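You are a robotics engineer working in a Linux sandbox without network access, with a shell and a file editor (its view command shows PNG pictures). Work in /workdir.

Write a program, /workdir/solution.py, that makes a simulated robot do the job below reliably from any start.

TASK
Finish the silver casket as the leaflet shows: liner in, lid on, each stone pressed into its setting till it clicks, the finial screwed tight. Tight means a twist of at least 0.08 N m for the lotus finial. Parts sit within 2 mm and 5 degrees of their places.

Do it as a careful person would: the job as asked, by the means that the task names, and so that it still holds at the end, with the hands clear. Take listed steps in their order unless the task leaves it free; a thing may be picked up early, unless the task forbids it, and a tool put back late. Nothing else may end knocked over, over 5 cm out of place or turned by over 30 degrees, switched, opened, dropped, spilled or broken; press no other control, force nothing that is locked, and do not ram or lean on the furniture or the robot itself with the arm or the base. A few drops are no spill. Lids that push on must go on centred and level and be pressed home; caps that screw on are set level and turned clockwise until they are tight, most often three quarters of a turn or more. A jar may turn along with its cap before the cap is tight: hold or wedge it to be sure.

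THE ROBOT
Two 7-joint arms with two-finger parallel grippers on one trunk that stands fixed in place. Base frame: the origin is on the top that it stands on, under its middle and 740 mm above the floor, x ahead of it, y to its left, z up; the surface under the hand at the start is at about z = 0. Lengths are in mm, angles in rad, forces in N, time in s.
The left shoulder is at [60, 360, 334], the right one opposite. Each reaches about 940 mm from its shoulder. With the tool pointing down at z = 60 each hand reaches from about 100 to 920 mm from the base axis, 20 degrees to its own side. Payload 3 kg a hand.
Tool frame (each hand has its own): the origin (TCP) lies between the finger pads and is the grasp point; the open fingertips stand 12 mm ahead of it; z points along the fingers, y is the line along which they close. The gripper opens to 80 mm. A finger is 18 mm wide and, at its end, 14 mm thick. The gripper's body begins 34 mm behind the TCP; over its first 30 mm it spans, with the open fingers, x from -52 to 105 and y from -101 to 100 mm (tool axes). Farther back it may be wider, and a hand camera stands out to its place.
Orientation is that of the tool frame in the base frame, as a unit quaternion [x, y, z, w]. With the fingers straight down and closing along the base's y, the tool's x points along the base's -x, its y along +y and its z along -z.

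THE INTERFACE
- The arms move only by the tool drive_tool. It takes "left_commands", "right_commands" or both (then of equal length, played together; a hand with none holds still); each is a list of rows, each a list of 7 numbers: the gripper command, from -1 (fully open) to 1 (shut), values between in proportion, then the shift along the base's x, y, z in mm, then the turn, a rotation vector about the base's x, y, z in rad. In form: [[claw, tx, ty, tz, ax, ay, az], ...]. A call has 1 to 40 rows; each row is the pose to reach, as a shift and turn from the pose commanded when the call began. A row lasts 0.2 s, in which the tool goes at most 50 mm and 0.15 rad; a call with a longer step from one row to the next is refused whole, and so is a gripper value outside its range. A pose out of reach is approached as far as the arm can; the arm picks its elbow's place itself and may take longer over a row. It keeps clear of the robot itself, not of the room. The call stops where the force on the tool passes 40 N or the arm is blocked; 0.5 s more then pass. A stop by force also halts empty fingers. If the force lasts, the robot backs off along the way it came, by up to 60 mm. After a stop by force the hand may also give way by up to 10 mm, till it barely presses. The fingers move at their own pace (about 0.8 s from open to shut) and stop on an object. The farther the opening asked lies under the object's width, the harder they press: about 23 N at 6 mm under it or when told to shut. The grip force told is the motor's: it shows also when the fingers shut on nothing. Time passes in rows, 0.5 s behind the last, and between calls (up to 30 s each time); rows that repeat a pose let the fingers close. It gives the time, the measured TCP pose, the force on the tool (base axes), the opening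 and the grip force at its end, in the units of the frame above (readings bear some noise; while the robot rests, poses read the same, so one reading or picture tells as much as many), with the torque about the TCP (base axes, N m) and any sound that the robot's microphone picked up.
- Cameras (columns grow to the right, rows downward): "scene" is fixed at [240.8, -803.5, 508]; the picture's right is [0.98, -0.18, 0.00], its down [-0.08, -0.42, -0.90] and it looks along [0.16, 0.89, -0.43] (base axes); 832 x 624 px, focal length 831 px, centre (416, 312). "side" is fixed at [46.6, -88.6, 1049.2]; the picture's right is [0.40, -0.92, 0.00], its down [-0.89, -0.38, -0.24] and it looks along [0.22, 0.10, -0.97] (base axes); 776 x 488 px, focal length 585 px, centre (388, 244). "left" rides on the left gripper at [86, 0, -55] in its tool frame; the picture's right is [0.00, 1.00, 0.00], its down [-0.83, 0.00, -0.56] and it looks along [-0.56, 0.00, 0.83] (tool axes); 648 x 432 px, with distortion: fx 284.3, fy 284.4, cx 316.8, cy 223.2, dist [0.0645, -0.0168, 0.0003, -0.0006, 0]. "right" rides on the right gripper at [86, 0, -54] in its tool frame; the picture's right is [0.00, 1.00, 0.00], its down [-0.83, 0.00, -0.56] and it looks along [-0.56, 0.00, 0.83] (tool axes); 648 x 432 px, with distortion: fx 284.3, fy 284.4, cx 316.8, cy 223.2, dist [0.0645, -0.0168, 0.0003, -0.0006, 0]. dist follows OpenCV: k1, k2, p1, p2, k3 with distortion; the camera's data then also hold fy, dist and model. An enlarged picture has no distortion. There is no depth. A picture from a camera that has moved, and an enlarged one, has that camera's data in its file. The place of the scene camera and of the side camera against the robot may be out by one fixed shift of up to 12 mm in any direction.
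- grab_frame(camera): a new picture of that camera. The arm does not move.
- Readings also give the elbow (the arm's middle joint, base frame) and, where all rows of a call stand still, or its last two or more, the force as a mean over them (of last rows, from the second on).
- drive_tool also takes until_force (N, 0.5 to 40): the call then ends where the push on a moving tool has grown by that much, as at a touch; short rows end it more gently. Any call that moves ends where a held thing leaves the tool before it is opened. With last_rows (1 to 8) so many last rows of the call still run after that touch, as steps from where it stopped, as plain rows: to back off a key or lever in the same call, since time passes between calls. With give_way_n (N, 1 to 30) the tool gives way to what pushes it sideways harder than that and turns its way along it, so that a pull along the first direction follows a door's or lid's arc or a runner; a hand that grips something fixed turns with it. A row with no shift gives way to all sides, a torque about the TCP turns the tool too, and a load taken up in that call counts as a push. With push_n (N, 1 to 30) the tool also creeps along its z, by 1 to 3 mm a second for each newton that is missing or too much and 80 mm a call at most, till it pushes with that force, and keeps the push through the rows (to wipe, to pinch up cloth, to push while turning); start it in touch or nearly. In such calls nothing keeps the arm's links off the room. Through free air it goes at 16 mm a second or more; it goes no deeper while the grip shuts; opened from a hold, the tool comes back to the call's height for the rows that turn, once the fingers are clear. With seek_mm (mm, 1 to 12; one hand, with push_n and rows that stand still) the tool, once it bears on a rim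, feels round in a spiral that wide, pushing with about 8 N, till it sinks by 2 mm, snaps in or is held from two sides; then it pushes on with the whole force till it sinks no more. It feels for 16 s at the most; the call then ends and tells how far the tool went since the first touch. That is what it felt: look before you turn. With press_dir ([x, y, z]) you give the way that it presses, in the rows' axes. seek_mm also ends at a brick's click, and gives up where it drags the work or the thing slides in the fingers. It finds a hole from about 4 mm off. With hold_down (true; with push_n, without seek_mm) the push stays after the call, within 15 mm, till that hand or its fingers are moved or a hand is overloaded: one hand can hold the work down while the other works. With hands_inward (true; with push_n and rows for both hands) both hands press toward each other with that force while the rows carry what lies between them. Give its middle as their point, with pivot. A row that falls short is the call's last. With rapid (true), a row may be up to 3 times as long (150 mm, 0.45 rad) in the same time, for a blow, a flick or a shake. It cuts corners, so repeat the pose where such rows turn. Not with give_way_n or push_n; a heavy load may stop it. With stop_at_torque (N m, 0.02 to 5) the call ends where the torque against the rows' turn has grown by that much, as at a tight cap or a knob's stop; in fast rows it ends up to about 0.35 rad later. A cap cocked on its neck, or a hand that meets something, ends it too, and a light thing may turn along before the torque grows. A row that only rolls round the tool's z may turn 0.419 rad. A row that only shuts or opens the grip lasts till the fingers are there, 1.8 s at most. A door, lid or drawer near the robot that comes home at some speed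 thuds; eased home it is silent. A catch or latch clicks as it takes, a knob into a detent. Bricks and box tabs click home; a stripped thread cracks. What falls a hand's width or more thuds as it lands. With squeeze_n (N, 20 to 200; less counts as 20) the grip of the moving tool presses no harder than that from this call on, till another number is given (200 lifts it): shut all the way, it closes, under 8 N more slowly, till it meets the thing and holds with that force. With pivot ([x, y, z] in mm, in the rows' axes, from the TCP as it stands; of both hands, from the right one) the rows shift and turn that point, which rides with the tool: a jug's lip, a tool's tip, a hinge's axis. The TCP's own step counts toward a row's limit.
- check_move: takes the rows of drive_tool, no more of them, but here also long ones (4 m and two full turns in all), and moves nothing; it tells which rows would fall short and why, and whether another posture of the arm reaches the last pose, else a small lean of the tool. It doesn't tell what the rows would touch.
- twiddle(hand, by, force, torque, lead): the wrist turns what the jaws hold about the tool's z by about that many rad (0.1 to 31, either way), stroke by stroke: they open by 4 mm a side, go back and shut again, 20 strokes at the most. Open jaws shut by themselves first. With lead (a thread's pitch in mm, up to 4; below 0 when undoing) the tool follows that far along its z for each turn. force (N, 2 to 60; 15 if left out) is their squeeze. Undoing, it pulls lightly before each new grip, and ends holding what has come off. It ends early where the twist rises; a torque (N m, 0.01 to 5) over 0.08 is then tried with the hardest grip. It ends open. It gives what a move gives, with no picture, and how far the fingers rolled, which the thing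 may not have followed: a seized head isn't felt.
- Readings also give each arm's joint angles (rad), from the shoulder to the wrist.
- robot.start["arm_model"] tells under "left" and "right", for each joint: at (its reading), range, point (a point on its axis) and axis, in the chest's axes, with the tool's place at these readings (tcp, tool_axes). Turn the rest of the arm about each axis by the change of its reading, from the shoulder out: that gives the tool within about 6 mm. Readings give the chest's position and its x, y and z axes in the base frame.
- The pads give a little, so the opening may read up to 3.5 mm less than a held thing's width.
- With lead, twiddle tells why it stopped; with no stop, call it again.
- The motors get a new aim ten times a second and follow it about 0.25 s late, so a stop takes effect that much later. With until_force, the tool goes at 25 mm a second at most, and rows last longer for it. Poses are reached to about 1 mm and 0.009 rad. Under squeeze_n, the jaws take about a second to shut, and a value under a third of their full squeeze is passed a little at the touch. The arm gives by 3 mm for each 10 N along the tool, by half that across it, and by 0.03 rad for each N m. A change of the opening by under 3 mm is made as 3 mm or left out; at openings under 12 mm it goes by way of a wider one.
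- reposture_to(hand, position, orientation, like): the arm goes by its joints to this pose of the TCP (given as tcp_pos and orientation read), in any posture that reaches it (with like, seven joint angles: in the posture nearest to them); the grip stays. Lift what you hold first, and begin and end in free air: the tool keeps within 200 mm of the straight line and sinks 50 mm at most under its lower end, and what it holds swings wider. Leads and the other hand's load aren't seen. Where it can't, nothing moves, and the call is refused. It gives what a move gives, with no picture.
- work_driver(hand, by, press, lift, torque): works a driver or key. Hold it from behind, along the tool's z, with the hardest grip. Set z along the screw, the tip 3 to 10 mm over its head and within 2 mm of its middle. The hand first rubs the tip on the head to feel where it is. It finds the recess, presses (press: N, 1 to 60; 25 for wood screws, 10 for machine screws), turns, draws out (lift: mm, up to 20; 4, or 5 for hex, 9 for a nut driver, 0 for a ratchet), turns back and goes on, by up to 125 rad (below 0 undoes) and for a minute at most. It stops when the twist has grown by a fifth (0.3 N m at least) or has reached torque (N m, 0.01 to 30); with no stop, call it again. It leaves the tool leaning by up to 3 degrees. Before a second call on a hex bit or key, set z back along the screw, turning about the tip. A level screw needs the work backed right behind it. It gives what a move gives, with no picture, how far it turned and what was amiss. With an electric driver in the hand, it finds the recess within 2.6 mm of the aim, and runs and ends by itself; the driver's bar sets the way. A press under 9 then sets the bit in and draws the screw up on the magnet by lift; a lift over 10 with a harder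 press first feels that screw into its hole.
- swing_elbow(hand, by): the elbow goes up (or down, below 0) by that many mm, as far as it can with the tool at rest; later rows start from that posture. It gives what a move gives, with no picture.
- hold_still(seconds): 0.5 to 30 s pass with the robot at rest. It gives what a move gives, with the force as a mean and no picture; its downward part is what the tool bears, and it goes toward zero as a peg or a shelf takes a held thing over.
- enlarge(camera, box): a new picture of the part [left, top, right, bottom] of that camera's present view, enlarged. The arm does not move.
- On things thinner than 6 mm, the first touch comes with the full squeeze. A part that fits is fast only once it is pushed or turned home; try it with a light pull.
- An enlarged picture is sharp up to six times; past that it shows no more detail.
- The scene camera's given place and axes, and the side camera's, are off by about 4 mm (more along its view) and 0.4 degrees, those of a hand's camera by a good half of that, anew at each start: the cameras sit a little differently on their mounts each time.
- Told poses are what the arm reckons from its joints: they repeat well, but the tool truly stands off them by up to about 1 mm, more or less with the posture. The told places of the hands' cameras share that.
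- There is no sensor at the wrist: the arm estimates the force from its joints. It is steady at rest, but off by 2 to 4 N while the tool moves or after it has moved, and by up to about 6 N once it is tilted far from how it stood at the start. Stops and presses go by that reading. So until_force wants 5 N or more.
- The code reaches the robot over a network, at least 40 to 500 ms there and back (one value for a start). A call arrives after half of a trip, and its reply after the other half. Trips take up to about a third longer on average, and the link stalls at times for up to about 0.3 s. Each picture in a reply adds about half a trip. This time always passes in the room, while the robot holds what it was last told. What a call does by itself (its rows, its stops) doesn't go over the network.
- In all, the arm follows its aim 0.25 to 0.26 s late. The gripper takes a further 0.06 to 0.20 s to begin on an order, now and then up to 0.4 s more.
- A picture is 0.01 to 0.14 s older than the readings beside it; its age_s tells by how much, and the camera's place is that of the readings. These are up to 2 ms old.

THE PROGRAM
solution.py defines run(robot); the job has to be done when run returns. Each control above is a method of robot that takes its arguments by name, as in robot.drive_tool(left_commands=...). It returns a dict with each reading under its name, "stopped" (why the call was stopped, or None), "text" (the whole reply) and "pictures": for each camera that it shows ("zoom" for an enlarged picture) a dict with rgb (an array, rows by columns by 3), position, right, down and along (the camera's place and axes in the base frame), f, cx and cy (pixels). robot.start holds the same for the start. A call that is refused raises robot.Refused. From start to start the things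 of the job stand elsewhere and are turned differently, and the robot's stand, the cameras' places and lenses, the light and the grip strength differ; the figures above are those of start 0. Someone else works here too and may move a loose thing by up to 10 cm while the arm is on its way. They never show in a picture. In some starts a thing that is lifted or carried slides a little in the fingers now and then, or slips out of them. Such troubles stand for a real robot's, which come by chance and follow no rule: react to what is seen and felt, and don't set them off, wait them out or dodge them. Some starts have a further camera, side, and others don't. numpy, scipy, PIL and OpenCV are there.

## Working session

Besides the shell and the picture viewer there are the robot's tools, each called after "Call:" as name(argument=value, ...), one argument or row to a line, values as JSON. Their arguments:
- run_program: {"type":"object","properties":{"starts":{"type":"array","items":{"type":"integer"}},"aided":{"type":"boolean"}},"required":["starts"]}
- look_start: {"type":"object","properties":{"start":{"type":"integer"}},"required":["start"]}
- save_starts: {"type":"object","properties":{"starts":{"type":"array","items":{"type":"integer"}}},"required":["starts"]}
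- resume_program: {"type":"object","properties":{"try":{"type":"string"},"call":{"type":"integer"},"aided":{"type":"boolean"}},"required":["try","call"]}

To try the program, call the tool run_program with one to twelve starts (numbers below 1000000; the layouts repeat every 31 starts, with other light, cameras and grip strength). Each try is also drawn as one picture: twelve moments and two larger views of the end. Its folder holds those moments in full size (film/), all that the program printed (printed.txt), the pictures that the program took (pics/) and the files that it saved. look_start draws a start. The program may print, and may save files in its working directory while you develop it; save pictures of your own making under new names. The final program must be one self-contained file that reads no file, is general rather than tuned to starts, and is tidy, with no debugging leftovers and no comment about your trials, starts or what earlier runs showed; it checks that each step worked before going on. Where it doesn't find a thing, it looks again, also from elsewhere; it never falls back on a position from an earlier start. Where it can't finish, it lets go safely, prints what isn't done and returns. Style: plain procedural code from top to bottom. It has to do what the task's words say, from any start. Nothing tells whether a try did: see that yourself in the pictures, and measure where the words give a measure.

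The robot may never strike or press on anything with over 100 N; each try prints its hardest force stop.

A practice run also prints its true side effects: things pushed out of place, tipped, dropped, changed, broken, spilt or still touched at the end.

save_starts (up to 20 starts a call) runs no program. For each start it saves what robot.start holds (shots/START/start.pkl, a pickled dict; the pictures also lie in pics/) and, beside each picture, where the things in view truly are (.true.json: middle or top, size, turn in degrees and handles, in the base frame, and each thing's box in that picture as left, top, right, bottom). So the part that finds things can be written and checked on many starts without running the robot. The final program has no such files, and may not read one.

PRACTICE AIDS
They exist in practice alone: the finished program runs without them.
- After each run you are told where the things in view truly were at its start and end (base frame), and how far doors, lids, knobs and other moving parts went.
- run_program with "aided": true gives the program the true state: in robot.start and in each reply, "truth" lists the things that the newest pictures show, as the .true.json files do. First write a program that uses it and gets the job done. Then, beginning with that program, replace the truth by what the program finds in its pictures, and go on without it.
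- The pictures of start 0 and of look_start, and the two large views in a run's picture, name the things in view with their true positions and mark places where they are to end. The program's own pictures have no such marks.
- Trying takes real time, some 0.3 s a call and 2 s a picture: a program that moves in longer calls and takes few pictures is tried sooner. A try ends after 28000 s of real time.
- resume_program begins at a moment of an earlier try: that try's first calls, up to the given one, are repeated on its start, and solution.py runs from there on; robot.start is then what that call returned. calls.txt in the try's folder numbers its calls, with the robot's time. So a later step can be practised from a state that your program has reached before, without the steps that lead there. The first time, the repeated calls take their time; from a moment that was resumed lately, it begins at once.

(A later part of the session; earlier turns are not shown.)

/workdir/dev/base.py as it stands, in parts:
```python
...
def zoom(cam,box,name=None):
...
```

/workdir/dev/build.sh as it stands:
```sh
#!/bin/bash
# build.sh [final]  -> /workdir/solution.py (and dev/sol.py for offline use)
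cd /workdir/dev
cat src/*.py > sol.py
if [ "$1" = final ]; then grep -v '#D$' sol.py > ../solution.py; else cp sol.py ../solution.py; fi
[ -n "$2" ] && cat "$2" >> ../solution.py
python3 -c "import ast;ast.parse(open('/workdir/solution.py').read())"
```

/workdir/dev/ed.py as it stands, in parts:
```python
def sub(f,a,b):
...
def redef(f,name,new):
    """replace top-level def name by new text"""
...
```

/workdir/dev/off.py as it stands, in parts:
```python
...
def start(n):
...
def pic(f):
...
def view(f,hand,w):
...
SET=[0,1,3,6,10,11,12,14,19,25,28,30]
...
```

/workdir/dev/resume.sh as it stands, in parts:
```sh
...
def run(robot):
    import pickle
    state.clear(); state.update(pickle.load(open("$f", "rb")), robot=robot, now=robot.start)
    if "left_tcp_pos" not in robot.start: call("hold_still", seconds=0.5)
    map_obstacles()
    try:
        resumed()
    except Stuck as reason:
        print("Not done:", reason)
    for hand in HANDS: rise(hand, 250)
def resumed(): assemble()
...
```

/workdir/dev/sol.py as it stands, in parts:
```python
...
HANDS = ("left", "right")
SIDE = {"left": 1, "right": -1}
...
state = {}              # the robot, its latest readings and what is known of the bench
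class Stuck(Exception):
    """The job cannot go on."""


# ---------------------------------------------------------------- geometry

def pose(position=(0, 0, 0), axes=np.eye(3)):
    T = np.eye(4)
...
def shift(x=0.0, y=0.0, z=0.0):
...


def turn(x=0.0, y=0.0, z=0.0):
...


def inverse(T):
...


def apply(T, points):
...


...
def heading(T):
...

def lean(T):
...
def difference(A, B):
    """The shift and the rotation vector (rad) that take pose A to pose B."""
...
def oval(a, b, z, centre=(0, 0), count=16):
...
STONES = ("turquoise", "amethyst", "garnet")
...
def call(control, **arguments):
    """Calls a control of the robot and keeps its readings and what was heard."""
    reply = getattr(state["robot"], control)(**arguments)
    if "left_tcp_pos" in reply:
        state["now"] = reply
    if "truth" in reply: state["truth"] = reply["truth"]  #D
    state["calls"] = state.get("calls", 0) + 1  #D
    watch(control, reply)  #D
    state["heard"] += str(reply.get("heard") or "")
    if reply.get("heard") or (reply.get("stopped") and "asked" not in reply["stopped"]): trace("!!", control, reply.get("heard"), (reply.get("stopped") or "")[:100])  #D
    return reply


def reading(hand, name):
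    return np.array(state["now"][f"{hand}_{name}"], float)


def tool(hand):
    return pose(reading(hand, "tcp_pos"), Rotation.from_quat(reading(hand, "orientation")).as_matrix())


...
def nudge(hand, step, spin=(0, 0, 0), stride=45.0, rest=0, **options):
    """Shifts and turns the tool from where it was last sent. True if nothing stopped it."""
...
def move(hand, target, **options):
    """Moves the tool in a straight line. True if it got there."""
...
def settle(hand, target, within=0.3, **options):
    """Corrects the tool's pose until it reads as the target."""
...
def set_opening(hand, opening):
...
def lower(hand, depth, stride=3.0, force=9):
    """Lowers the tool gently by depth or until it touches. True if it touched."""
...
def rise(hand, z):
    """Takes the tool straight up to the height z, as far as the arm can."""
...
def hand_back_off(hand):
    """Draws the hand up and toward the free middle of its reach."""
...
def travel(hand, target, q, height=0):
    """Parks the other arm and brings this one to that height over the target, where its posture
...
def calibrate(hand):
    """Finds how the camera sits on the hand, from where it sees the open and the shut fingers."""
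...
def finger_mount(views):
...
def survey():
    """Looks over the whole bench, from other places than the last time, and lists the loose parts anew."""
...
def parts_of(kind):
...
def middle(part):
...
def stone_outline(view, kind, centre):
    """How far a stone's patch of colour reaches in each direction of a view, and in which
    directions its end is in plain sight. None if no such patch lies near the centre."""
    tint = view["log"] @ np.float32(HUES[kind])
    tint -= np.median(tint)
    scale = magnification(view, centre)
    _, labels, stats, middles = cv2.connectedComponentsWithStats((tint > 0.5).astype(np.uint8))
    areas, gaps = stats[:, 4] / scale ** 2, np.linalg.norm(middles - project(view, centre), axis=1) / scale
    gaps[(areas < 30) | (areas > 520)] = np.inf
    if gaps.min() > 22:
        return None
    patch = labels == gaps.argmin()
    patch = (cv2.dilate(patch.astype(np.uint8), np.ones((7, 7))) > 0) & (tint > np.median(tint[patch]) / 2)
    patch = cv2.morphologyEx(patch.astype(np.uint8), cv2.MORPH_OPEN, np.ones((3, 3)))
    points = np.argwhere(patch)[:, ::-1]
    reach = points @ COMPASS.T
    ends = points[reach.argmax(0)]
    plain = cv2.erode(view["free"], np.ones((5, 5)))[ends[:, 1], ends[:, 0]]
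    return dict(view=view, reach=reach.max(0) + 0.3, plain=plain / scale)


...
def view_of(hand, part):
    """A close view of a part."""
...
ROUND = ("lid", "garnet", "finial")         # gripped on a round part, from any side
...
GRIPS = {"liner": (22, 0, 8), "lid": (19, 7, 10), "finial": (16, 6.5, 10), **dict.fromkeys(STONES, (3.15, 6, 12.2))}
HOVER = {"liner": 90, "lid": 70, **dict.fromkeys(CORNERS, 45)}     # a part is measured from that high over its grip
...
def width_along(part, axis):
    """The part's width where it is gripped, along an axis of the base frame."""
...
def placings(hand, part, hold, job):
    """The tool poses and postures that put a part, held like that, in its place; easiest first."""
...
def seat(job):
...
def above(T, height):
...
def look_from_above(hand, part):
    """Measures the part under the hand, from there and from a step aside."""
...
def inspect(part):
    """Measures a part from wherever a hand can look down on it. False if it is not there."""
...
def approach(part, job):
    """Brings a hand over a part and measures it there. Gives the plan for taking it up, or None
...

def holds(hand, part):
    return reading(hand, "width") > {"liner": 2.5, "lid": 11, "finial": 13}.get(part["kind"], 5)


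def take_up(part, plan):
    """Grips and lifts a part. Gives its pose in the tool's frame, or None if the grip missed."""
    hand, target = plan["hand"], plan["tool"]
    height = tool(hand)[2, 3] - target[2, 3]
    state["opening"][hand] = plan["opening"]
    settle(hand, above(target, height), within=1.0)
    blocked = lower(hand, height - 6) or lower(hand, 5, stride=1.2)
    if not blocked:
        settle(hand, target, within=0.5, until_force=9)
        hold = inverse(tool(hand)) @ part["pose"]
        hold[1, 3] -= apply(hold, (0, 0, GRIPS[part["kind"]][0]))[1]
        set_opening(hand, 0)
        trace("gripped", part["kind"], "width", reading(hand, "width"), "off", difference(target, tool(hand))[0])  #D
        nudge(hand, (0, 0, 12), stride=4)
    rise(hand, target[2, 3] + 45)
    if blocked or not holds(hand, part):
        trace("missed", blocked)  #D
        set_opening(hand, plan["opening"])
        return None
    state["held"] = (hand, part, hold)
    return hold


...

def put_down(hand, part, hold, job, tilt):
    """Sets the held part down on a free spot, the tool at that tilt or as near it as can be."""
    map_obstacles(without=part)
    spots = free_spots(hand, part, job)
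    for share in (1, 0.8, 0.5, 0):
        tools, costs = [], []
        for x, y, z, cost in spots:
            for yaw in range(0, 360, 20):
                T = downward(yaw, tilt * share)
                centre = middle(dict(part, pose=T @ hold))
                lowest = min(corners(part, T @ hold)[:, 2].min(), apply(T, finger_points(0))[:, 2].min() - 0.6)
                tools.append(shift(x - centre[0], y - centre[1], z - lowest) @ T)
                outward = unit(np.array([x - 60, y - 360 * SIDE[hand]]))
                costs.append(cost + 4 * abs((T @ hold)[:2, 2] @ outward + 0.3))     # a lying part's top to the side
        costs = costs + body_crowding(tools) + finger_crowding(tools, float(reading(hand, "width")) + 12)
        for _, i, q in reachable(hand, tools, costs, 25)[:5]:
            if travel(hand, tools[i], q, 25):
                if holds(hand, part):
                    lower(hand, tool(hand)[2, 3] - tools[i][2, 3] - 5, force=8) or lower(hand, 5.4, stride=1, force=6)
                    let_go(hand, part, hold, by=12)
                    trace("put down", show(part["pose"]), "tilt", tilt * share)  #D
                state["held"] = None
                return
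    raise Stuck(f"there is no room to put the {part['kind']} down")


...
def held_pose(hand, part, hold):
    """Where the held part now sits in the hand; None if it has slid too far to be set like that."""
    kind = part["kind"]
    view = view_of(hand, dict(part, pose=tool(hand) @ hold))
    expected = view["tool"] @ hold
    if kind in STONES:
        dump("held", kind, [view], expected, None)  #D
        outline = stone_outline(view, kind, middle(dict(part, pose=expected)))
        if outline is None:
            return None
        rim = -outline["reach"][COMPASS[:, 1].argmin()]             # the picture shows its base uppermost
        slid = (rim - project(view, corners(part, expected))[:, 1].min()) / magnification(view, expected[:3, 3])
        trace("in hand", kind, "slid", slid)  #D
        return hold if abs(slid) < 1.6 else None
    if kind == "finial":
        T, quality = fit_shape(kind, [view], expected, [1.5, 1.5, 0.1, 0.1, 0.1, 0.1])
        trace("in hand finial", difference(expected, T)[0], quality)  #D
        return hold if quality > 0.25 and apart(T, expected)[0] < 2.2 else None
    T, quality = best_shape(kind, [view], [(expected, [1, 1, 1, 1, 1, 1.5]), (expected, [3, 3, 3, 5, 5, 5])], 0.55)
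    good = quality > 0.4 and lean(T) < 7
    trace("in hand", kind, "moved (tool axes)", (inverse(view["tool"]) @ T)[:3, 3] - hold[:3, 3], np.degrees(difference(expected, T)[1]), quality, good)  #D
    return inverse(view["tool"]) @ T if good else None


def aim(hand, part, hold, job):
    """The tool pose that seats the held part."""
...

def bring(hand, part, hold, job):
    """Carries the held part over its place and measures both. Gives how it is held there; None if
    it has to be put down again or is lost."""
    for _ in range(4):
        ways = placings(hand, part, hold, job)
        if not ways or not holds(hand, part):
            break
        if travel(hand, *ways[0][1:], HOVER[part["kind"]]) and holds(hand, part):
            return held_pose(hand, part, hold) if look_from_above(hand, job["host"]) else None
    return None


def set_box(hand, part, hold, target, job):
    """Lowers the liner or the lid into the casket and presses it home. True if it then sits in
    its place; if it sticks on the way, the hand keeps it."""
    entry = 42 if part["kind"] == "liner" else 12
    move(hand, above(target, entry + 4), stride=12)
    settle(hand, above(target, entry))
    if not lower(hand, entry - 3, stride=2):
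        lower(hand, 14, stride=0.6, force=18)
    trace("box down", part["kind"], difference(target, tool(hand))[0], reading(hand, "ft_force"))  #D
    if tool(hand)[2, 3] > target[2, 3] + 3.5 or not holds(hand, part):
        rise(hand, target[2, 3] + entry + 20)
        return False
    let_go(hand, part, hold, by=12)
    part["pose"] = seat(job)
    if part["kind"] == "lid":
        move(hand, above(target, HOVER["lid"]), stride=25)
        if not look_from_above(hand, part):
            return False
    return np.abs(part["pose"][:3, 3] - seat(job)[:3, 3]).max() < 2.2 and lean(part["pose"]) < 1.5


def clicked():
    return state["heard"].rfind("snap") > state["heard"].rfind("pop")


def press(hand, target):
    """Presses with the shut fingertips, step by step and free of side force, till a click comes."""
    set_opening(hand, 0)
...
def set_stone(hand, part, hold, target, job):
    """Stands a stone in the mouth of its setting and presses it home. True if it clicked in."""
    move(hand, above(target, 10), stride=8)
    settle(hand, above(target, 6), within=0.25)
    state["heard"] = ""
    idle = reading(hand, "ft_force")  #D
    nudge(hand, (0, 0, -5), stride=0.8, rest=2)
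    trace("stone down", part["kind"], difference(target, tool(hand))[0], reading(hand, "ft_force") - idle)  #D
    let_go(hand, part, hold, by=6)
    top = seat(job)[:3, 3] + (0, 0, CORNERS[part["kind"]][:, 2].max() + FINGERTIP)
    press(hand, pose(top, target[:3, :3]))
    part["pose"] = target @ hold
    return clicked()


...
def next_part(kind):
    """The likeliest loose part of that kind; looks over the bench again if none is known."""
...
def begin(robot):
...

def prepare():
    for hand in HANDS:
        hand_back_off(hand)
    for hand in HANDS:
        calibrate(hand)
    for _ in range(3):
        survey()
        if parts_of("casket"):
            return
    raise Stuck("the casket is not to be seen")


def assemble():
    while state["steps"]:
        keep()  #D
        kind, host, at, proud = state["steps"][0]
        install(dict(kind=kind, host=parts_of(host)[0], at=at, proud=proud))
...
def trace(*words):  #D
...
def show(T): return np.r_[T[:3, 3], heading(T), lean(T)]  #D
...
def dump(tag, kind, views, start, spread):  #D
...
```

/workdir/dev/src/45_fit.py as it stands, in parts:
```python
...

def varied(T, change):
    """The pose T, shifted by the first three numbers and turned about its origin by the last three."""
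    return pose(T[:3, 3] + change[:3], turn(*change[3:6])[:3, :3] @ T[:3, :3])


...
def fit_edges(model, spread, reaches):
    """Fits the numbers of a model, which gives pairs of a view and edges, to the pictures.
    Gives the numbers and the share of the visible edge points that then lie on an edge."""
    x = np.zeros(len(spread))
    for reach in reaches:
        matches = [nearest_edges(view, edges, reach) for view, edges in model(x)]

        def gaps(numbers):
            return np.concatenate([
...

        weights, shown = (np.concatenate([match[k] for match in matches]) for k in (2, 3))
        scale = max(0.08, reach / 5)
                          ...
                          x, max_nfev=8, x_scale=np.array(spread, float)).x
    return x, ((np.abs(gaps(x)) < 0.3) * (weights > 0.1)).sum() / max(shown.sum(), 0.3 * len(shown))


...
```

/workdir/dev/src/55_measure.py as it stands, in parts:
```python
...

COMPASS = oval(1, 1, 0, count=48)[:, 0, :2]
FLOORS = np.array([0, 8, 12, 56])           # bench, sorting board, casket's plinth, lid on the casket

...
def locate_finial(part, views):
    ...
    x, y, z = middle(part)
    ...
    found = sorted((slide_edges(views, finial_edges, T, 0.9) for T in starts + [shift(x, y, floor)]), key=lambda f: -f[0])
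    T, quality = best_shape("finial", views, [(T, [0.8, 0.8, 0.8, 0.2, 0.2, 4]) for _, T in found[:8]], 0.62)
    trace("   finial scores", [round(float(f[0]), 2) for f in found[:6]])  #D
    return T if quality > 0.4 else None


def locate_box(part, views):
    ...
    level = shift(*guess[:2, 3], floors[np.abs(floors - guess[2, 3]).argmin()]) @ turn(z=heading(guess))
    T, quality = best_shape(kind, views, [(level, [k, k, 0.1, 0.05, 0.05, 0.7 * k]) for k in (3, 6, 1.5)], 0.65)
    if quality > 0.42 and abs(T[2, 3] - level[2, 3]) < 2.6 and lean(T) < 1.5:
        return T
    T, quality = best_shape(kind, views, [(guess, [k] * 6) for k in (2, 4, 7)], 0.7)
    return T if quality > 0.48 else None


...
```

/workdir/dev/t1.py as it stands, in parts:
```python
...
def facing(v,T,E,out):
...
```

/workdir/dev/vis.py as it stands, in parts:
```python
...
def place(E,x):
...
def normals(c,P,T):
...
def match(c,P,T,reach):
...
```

```bash
cd /workdir/dev; python3 - <<'E'
from ed import *
sub('45_fit.py','''    Gives the numbers and the share of the visible edge points that then lie on an edge."""''','''    Gives the numbers and the share of the visible edge points that then lie on an edge, in the
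    direction in which that share is least."""''')
sub('45_fit.py','''        weights, shown = (np.concatenate([match[k] for match in matches]) for k in (2, 3))''','''        normals, weights, shown = (np.concatenate([match[k] for match in matches]) for k in (1, 2, 3))''')
sub('45_fit.py','''    return x, ((np.abs(gaps(x)) < 0.3) * (weights > 0.1)).sum() / max(shown.sum(), 0.3 * len(shown))''','''    facing = (COMPASS @ normals.T) ** 4
    hits = facing @ ((np.abs(gaps(x)) < 0.35) & (weights > 0.1))
    return x, (hits / np.maximum(facing @ shown, 0.3 * facing.sum(1))).min()''')
sub('55_measure.py','''COMPASS = oval(1, 1, 0, count=48)[:, 0, :2]
''','')
sub('45_fit.py','''def varied(T, change):''','''COMPASS = oval(1, 1, 0, count=48)[:, 0, :2]     # directions in a picture


def varied(T, change):''')
sub('55_measure.py','''(3, 6, 1.5)], 0.65)
    if quality > 0.42 and''','''(3, 6, 1.5)], 0.75)
    if quality > 0.5 and''')
sub('55_measure.py','''(2, 4, 7)], 0.7)
    return T if quality > 0.48 else None''','''(2, 4, 7)], 0.75)
    return T if quality > 0.55 else None''')
sub('55_measure.py','''found[:8]], 0.62)''','''found[:8]], 0.7)''')
E
./build.sh dev; (time python3 t_false.py box) > /tmp/b.txt 2>&1 & (python3 t_false.py fin) 2>&1 | cut -c1-200 | sed 's/(array.*//'; python3 t_res.py liner 1 | cut -c1-27 | paste - - - -; wait; cat /tmp/b.txt; grep -l finger_mount *.py
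```

```text
026_start2/fit_0832_03 [0.55, 0.99] 
026_start2/fit_0874_03 [0.9] 
026_start4/fit_1182_04 [1.0] 
026_start4/fit_1194_04 [0.72] 
026_start4/fit_1238_04 [0.5, 0.52, 0.9] 
026_start4/fit_1248_04 [0.76] 
026_start4/fit_1295_04 [0.85] 
026_start4/fit_1305_04 [0.79] 
026_start5/fit_1145_04 [0.54, 0.55, 0.8] 
026_start5/fit_1174_04 [0.47, 0.65, 0.47, 0.88] 
026_start5/fit_1219_04 [0.94] 
false [('t', 0.4), ('g', 0.13), ('t', 0.36), ('g', 0.15), ('t', 0.3), ('a', 0.24), ('g', 0.21), ('a', 0.24), ('g', 0.22), ('g', 0.19)]
start2/fit_0080_001 2 0.82 	start2/fit_0109_003 1 0.78 	start4/fit_0099_001 2 0.84 	start4/fit_0157_002 2 0.80 
start4/fit_0194_004 1 0.78 	start4/fit_0216_006 1 0.77 	start4/fit_0232_008 1 0.77 	start5/fit_0087_001 2 0.63 
start5/fit_0113_002 2 0.62 	start5/fit_0142_004 1 0.63 	start7/fit_0086_001 2 0.78 	start7/fit_0157_002 2 0.67 
start7/fit_0212_004 2 0.84 	start7/fit_0241_006 1 0.81 		
casket true [0.97, 0.83, 0.94, 0.93, 0.96, 1.0, 0.86, 0.84, 0.98, 0.89] false ['ok', 0.42, 'ok', 'ok', 0.34, 'ok', 0.36, 0.4, 'ok', 0.38, 0.36, 'ok', 0.32, 0.31, 'ok', 'ok', 'ok', 'ok', 0.35, 0.46, 'ok', 'ok', 'ok', 'ok', 0.37, 0.37, 'ok', 0.43, 0.38, 'ok']
liner true [0.82, 0.84, 0.62, 0.78] false ['ok', 0.56, 'ok', 'ok', 0.56, 'ok', 'ok', 0.37, 'ok', 'ok', 0.56, 'ok']
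lid true [0.99, 0.8, 0.91, 0.65, 0.8, 0.88, 0.76] false ['ok', 0.58, 'ok', 0.19, 0.33, 'ok', 0.18, 0.79, 'ok', 0.27, 0.3, 'ok', 'ok', 0.47, 'ok', 'ok', 0.5, 'ok', 'ok', 0.5, 'ok']

real	1m50.729s
user	1m47.865s
sys	0m7.768s
sol.py
```

```bash
cd /workdir/dev; python3 - <<'E'
from ed import *
sub('55_measure.py','''    if quality > 0.5 and''','''    if quality > 0.55 and''')
sub('55_measure.py','''    return T if quality > 0.4 else None''','''    return T if quality > 0.55 else None''')
E
./build.sh dev; cat > t_cal.py <<'E'
from off import *
for run in ['026_start2','026_start7']+['013_start%d'%n for n in SET]:
    n=int(run.split('start')[1]); start(n); fs=sorted(glob.glob('/workdir/runs/%s/pics/*zoom.png'%run))[:4]
    for k,hand in enumerate(HANDS):
        vs=[]
        for f,w in zip(fs[2*k:2*k+2],(80,8)):
            c=pic(f); H=min(HANDS,key=lambda h:-SIDE[h]*c['position'][1]); v=view(f,H,w); v['free'][5:-5,5:-5]=1; vs.append(v)
        finger_mount(vs)
E
python3 t_cal.py | cut -c16-75 | paste - -
```

```text
[0.98, 0.98] [ 89.01  -2.85 -59.08] [ 85.29   0.5  -54.59]	[1.0, 1.0] [ 85.35   1.11 -53.44] [ 86.11  -0.3  -54.21]
[0.84, 0.83] [ 81.66  -1.51 -52.08] [ 86.12  -0.29 -54.74]	[0.99, 0.99] [ 87.34  -2.34 -54.68] [ 84.79   0.11 -54.19]
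[0.9, 0.9] [ 86.18   0.06 -54.61] [ 85.61   0.89 -54.03]	[0.82, 0.82] [ 88.68  -2.65 -57.16] [ 85.51  -0.69 -55.11]
[0.94, 0.94] [ 86.78  -1.28 -52.67] [ 85.59   0.81 -54.  ]	[0.9, 0.89] [ 84.57   0.24 -53.48] [ 85.51  -0.71 -55.03]
[0.89, 0.89] [ 83.84   1.38 -56.12] [ 86.12   0.93 -54.06]	[0.87, 0.87] [ 86.37   1.01 -52.54] [ 84.9   -0.07 -54.7 ]
[1.0, 1.0] [ 82.31  -0.8  -53.25] [ 84.59  -0.49 -54.2 ]	[0.93, 0.93] [ 86.18   0.97 -56.39] [ 86.59   0.01 -54.7 ]
[0.89, 0.88] [ 85.51   0.81 -54.17] [ 86.51   0.   -54.21]	[0.67, 0.67, 0.67, 0.67, 0.67, 0.68] [ 88.44   1.26 -55.3 ] 
[0.93, 0.93] [ 86.93  -1.85 -56.12] [ 86.6   -0.01 -54.18]	[0.92, 0.92] [ 85.15  -0.87 -54.12] [ 85.09   0.47 -54.99]
[0.91, 0.91] [ 86.87   0.42 -53.87] [ 85.1   -0.78 -54.1 ]	[0.93, 0.93] [ 83.15  -0.49 -52.89] [ 86.1    0.25 -54.91]
[0.97, 0.97] [ 81.93  -1.26 -51.57] [ 85.9   -0.39 -54.2 ]	[0.88, 0.89] [ 83.04   0.85 -47.72] [ 85.6    0.7  -54.61]
[0.93, 0.93] [ 84.92   3.65 -55.41] [ 85.7   -1.11 -54.01]	[0.93, 0.93] [ 86.21   0.51 -52.7 ] [ 86.09   0.69 -54.71]
[0.86, 0.86] [ 86.91  -1.56 -55.57] [ 85.9   -0.81 -54.03]	[0.9, 0.9] [ 86.1    0.1  -51.68] [ 86.5    0.71 -54.79]
[0.93, 0.93] [ 86.45  -3.36 -55.3 ] [ 86.6   -0.27 -54.2 ]	[0.89, 0.89] [ 84.78   2.3  -54.66] [ 85.38   0.6  -54.79]
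[0.87, 0.87] [ 90.47  -0.38 -56.04] [ 85.41  -0.61 -54.11]	[0.91, 0.91] [ 85.32  -0.1  -52.18] [ 86.39   0.89 -54.7 ]
```

```bash
cd /workdir/dev; python3 - <<'E'
from ed import *
sub('00_head.py','''    """The job cannot go on."""
''','''    """The job cannot go on."""


class Slipped(Exception):
    """The held part has left the fingers."""
''')
sub('30_move.py','''    """Calls a control of the robot and keeps its readings and what was heard."""''','''    """Calls a control of the robot, keeps its readings and what was heard, and watches the held part."""''')
sub('30_move.py','''[:100])  #D
    return reply
''','''[:100])  #D
    if state["held"] and ("left the tool" in str(reply.get("stopped")) or not holds(*state["held"][:2])):
        state["held"] = None
        raise Slipped()
    return reply
''')
sub('30_move.py','''def tool(hand):''','''def holds(hand, part):
    return reading(hand, "width") > {"liner": 2.5, "lid": 11, "finial": 13}.get(part["kind"], 5)


def tool(hand):''')
redef('70_handle.py','holds','')
sub('55_measure.py','''cv2.connectedComponentsWithStats((tint > 0.5).astype(np.uint8))''','''cv2.connectedComponentsWithStats(np.uint8(tint > (0.35 if kind == "amethyst" else 0.5)))''')
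redef('70_handle.py','take_up','''
def take_up(hand, part, target, opening):
    """Grips a part from above and lifts it. False if something is in the fingers' way."""
    height = tool(hand)[2, 3] - target[2, 3]
    state["opening"][hand] = opening
    settle(hand, above(target, height), within=1.0)
    free = not (lower(hand, height - 6) or lower(hand, 5, stride=1.2))
    if free:
        settle(hand, target, within=0.5, until_force=9)
        set_opening(hand, 0)
        trace("gripped", part["kind"], "width", reading(hand, "width"), "off", difference(target, tool(hand))[0])  #D
        hold = inverse(tool(hand)) @ squared(part, tool(hand))
        hold[1, 3] -= apply(hold, (0, 0, GRIPS[part["kind"]][0]))[1]
        state["held"] = (hand, part, hold)
        nudge(hand, (0, 0, 12), stride=4)
    else: trace("blocked", difference(target, tool(hand))[0])  #D
    rise(hand, target[2, 3] + 45)
    return free
''')
sub('70_handle.py','''def take_up(''','''def squared(part, T):
    """A part's pose once the fingers of the tool at T have turned it square to their pads."""
    if part["kind"] in ROUND or lean(part["pose"]) > 8:
        return part["pose"]
    return part["pose"] @ turn(z=(heading(T) - heading(part["pose"]) + 45) % 90 - 45)


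def take_up(''')
redef('70_handle.py','let_go','''
def let_go(by):
    """Opens the holding hand a little and draws it straight up."""
    hand, part, hold = state["held"]
    part["pose"], state["held"] = tool(hand) @ hold, None
    set_opening(hand, reading(hand, "width") + by)
    nudge(hand, (0, 0, 24), stride=6)
''')
sub('70_handle.py','''def put_down(hand, part, hold, job, tilt):
    """Sets the held part down on a free spot, the tool at that tilt or as near it as can be."""
''','''def put_down(job, tilt):
    """Sets the held part down on a free spot, the tool at that tilt or as near it as can be."""
    hand, part, hold = state["held"]
''')
sub('70_handle.py','''                if holds(hand, part):
                    lower(hand, tool(hand)[2, 3] - tools[i][2, 3] - 5, force=8) or lower(hand, 5.4, stride=1, force=6)
                    let_go(hand, part, hold, by=12)
                    trace("put down", show(part["pose"]), "tilt", tilt * share)  #D
                state["held"] = None
                return
''','''                if not lower(hand, tool(hand)[2, 3] - tools[i][2, 3] - 5, force=8):
                    lower(hand, 5.4, stride=1, force=6)
                let_go(by=12)
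                trace("put down", show(part["pose"]), "tilt", tilt * share)  #D
                return
''')
sub('80_assemble.py','''(expected, [3, 3, 3, 5, 5, 5])], 0.55)
    good = quality > 0.4 and''','''(expected, [3, 3, 3, 5, 5, 5])], 0.6)
    good = quality > 0.45 and''')
redef('80_assemble.py','bring','''
def bring(hand, part, hold, job):
    """Carries the held part over its place and measures both. Gives how it is held there; None if
    it has to be put down again."""
    for _ in range(4):
        ways = placings(hand, part, hold, job)
        if ways and travel(hand, *ways[0][1:], HOVER[part["kind"]]):
            return held_pose(hand, part, hold) if look_from_above(hand, job["host"]) else None
    return None
''')
redef('80_assemble.py','set_box','''
def set_box(hand, part, hold, target, job):
    """Lowers the liner or the lid into the casket and presses it home. True if it then sits in
    its place; if it sticks on the way, the hand keeps it."""
    entry = height = 42 if part["kind"] == "liner" else 12
    move(hand, above(target, entry + 4), stride=12)
    settle(hand, above(target, entry))
    for stride in (1.5, 1, 1):          # the rim may guide it in with a touch or two
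        touched = height > 4 and lower(hand, height - 3, stride=stride)
        before, height = height, tool(hand)[2, 3] - target[2, 3]
        trace("box going down", touched, difference(target, tool(hand))[0], reading(hand, "ft_force"))  #D
        if not touched or height > before - 1:
            break
    if height < 5:
        lower(hand, 14, stride=0.6, force=18)
    trace("box down", part["kind"], difference(target, tool(hand))[0], reading(hand, "ft_force"))  #D
    if tool(hand)[2, 3] > target[2, 3] + 3:
        nudge(hand, (0, 0, entry + 20), stride=6)
        return False
    let_go(by=12)
    part["pose"] = seat(job)
    if part["kind"] == "lid":
        move(hand, above(target, HOVER["lid"]), stride=25)
        if not look_from_above(hand, part):
            return False
    return np.abs(part["pose"][:3, 3] - seat(job)[:3, 3]).max() < 2.5 and lean(part["pose"]) < 1.5
''')
sub('80_assemble.py','''presses it home. True if it clicked in."""''','''presses it home. True if it clicked in;
    otherwise the hand takes it out again."""''')
sub('80_assemble.py','''    let_go(hand, part, hold, by=6)
''','''    let_go(by=6)
''')
sub('80_assemble.py','''    part["pose"] = target @ hold
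    return clicked()
''','''    if clicked():
        part["pose"] = target @ hold
        return True
    take_up(hand, part, above(target, 1.3), width_along(part, target[:3, 1]) + 8)
    return False
''')
redef('80_assemble.py','install','''
def attempt(part, job):
    """Takes a part up and sets it in its place (True), or on a free spot for a better grip."""
    plan = approach(part, job)
    if plan is None:
        state["missing"].append((part["kind"], middle(part)))
        survey()
        return False
    hand = plan["hand"]
    if not take_up(hand, part, plan["tool"], plan["opening"]):
        state["refused"][hand].append(plan["q"])
        survey()
        return False
    hold = bring(*state["held"], job) if plan["final"] else None
    if hold is not None:
        state["held"] = (hand, part, hold)
        setter = set_stone if part["kind"] in STONES else screw_on if part["kind"] == "finial" else set_box
        if setter(hand, part, hold, aim(hand, part, hold, job), job):
            return True
    if state["held"]:
        put_down(job, plan["after"])
    return False


def install(job):
    """Goes on fetching a part of the job's kind until one sits in its place."""
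    for _ in range(16):
        part = next_part(job["kind"])
        part["score"] = 2
        try:
            if attempt(part, job):
                part["set"] = True
                return
        except Slipped:
            trace("slipped")  #D
            survey()
    raise Stuck(f"the {job['kind']} would not go in its place")
''')
redef('90_main.py','prepare','''
def prepare():
    """Calibrates the hand cameras, maps the bench and makes sure of the casket's place."""
    for hand in HANDS:
        hand_back_off(hand)
    for hand in HANDS:
        calibrate(hand)
    for _ in range(4):
        survey()
        for casket in parts_of("casket"):
            if inspect(casket):
                return
            state["missing"].append(("casket", middle(casket)))
            casket["set"] = False
    raise Stuck("the casket is not to be seen")
''')
redef('90_main.py','run','''
def withdraw():
    """Lowers whatever is still held until it rests, lets go and lifts the hands clear."""
    if state["held"]:
        hand, state["held"] = state["held"][0], None
        for _ in range(6):
            if lower(hand, 80, stride=2.5, force=7):
                break
        set_opening(hand, reading(hand, "width") + 12)
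    for hand in HANDS:
        rise(hand, 250)


def run(robot):
    begin(robot)
    try:
        prepare()
        assemble()
    except (Stuck, robot.Refused) as reason:
        print(f"Stopped: {reason}. Not done:", ", ".join(step[0] for step in state["steps"]))
    withdraw()
''')
E
sed -i 's/^    for hand in HANDS: rise(hand, 250)/    withdraw()/' resume.sh
cat > x1.py <<'E'

_set_stone, _press, _take_up = set_stone, press, take_up
OFFS=[(1.0,0),(-1.0,0),(1.6,0),(-1.6,0),(2.2,0),(-2.2,0),(0,1.6),(1.3,-1.3)]
def look(tag,hand,part):
    v=view_of(hand,part); dump(tag,part["kind"],[v],seat(state["job"]),None)
    t=min((t for t in state["truth"] if part["kind"] in t["name"]),key=lambda t:np.linalg.norm(t["centre"]-middle(part)),default=None)
    l=[t for t in state["truth"] if t["name"]=="casket lid"]
    trace("EXP",tag,part["kind"],t and (t["centre"],t["tilt"]),l and (l[0]["centre"],l[0]["tilt"]))
def set_stone(hand, part, hold, target, job):
    e=(0,0)
    if not job.get("tried"):
        e=OFFS[(len(state["steps"])*3+int(abs(state["robot"].start["left_tcp_pos"][0])*10))%8]
    job["tried"]=True; state["job"]=job; state["part"]=part
    trace("EXP offset",part["kind"],hand[0],e)
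    ok=_set_stone(hand,part,hold,target@shift(*e,0),job)
    if not ok: look("lifted",hand,part)
    return ok
def press(hand,target):
    look("before",hand,state["part"]); _press(hand,target)
    if not clicked(): look("after",hand,state["part"])
E
./build.sh dev x1.py; python3 -c "
import sol" ; python3 -m pyflakes ../solution.py 2>&1 | head
```

```text
python3.13: No module named pyflakes
```

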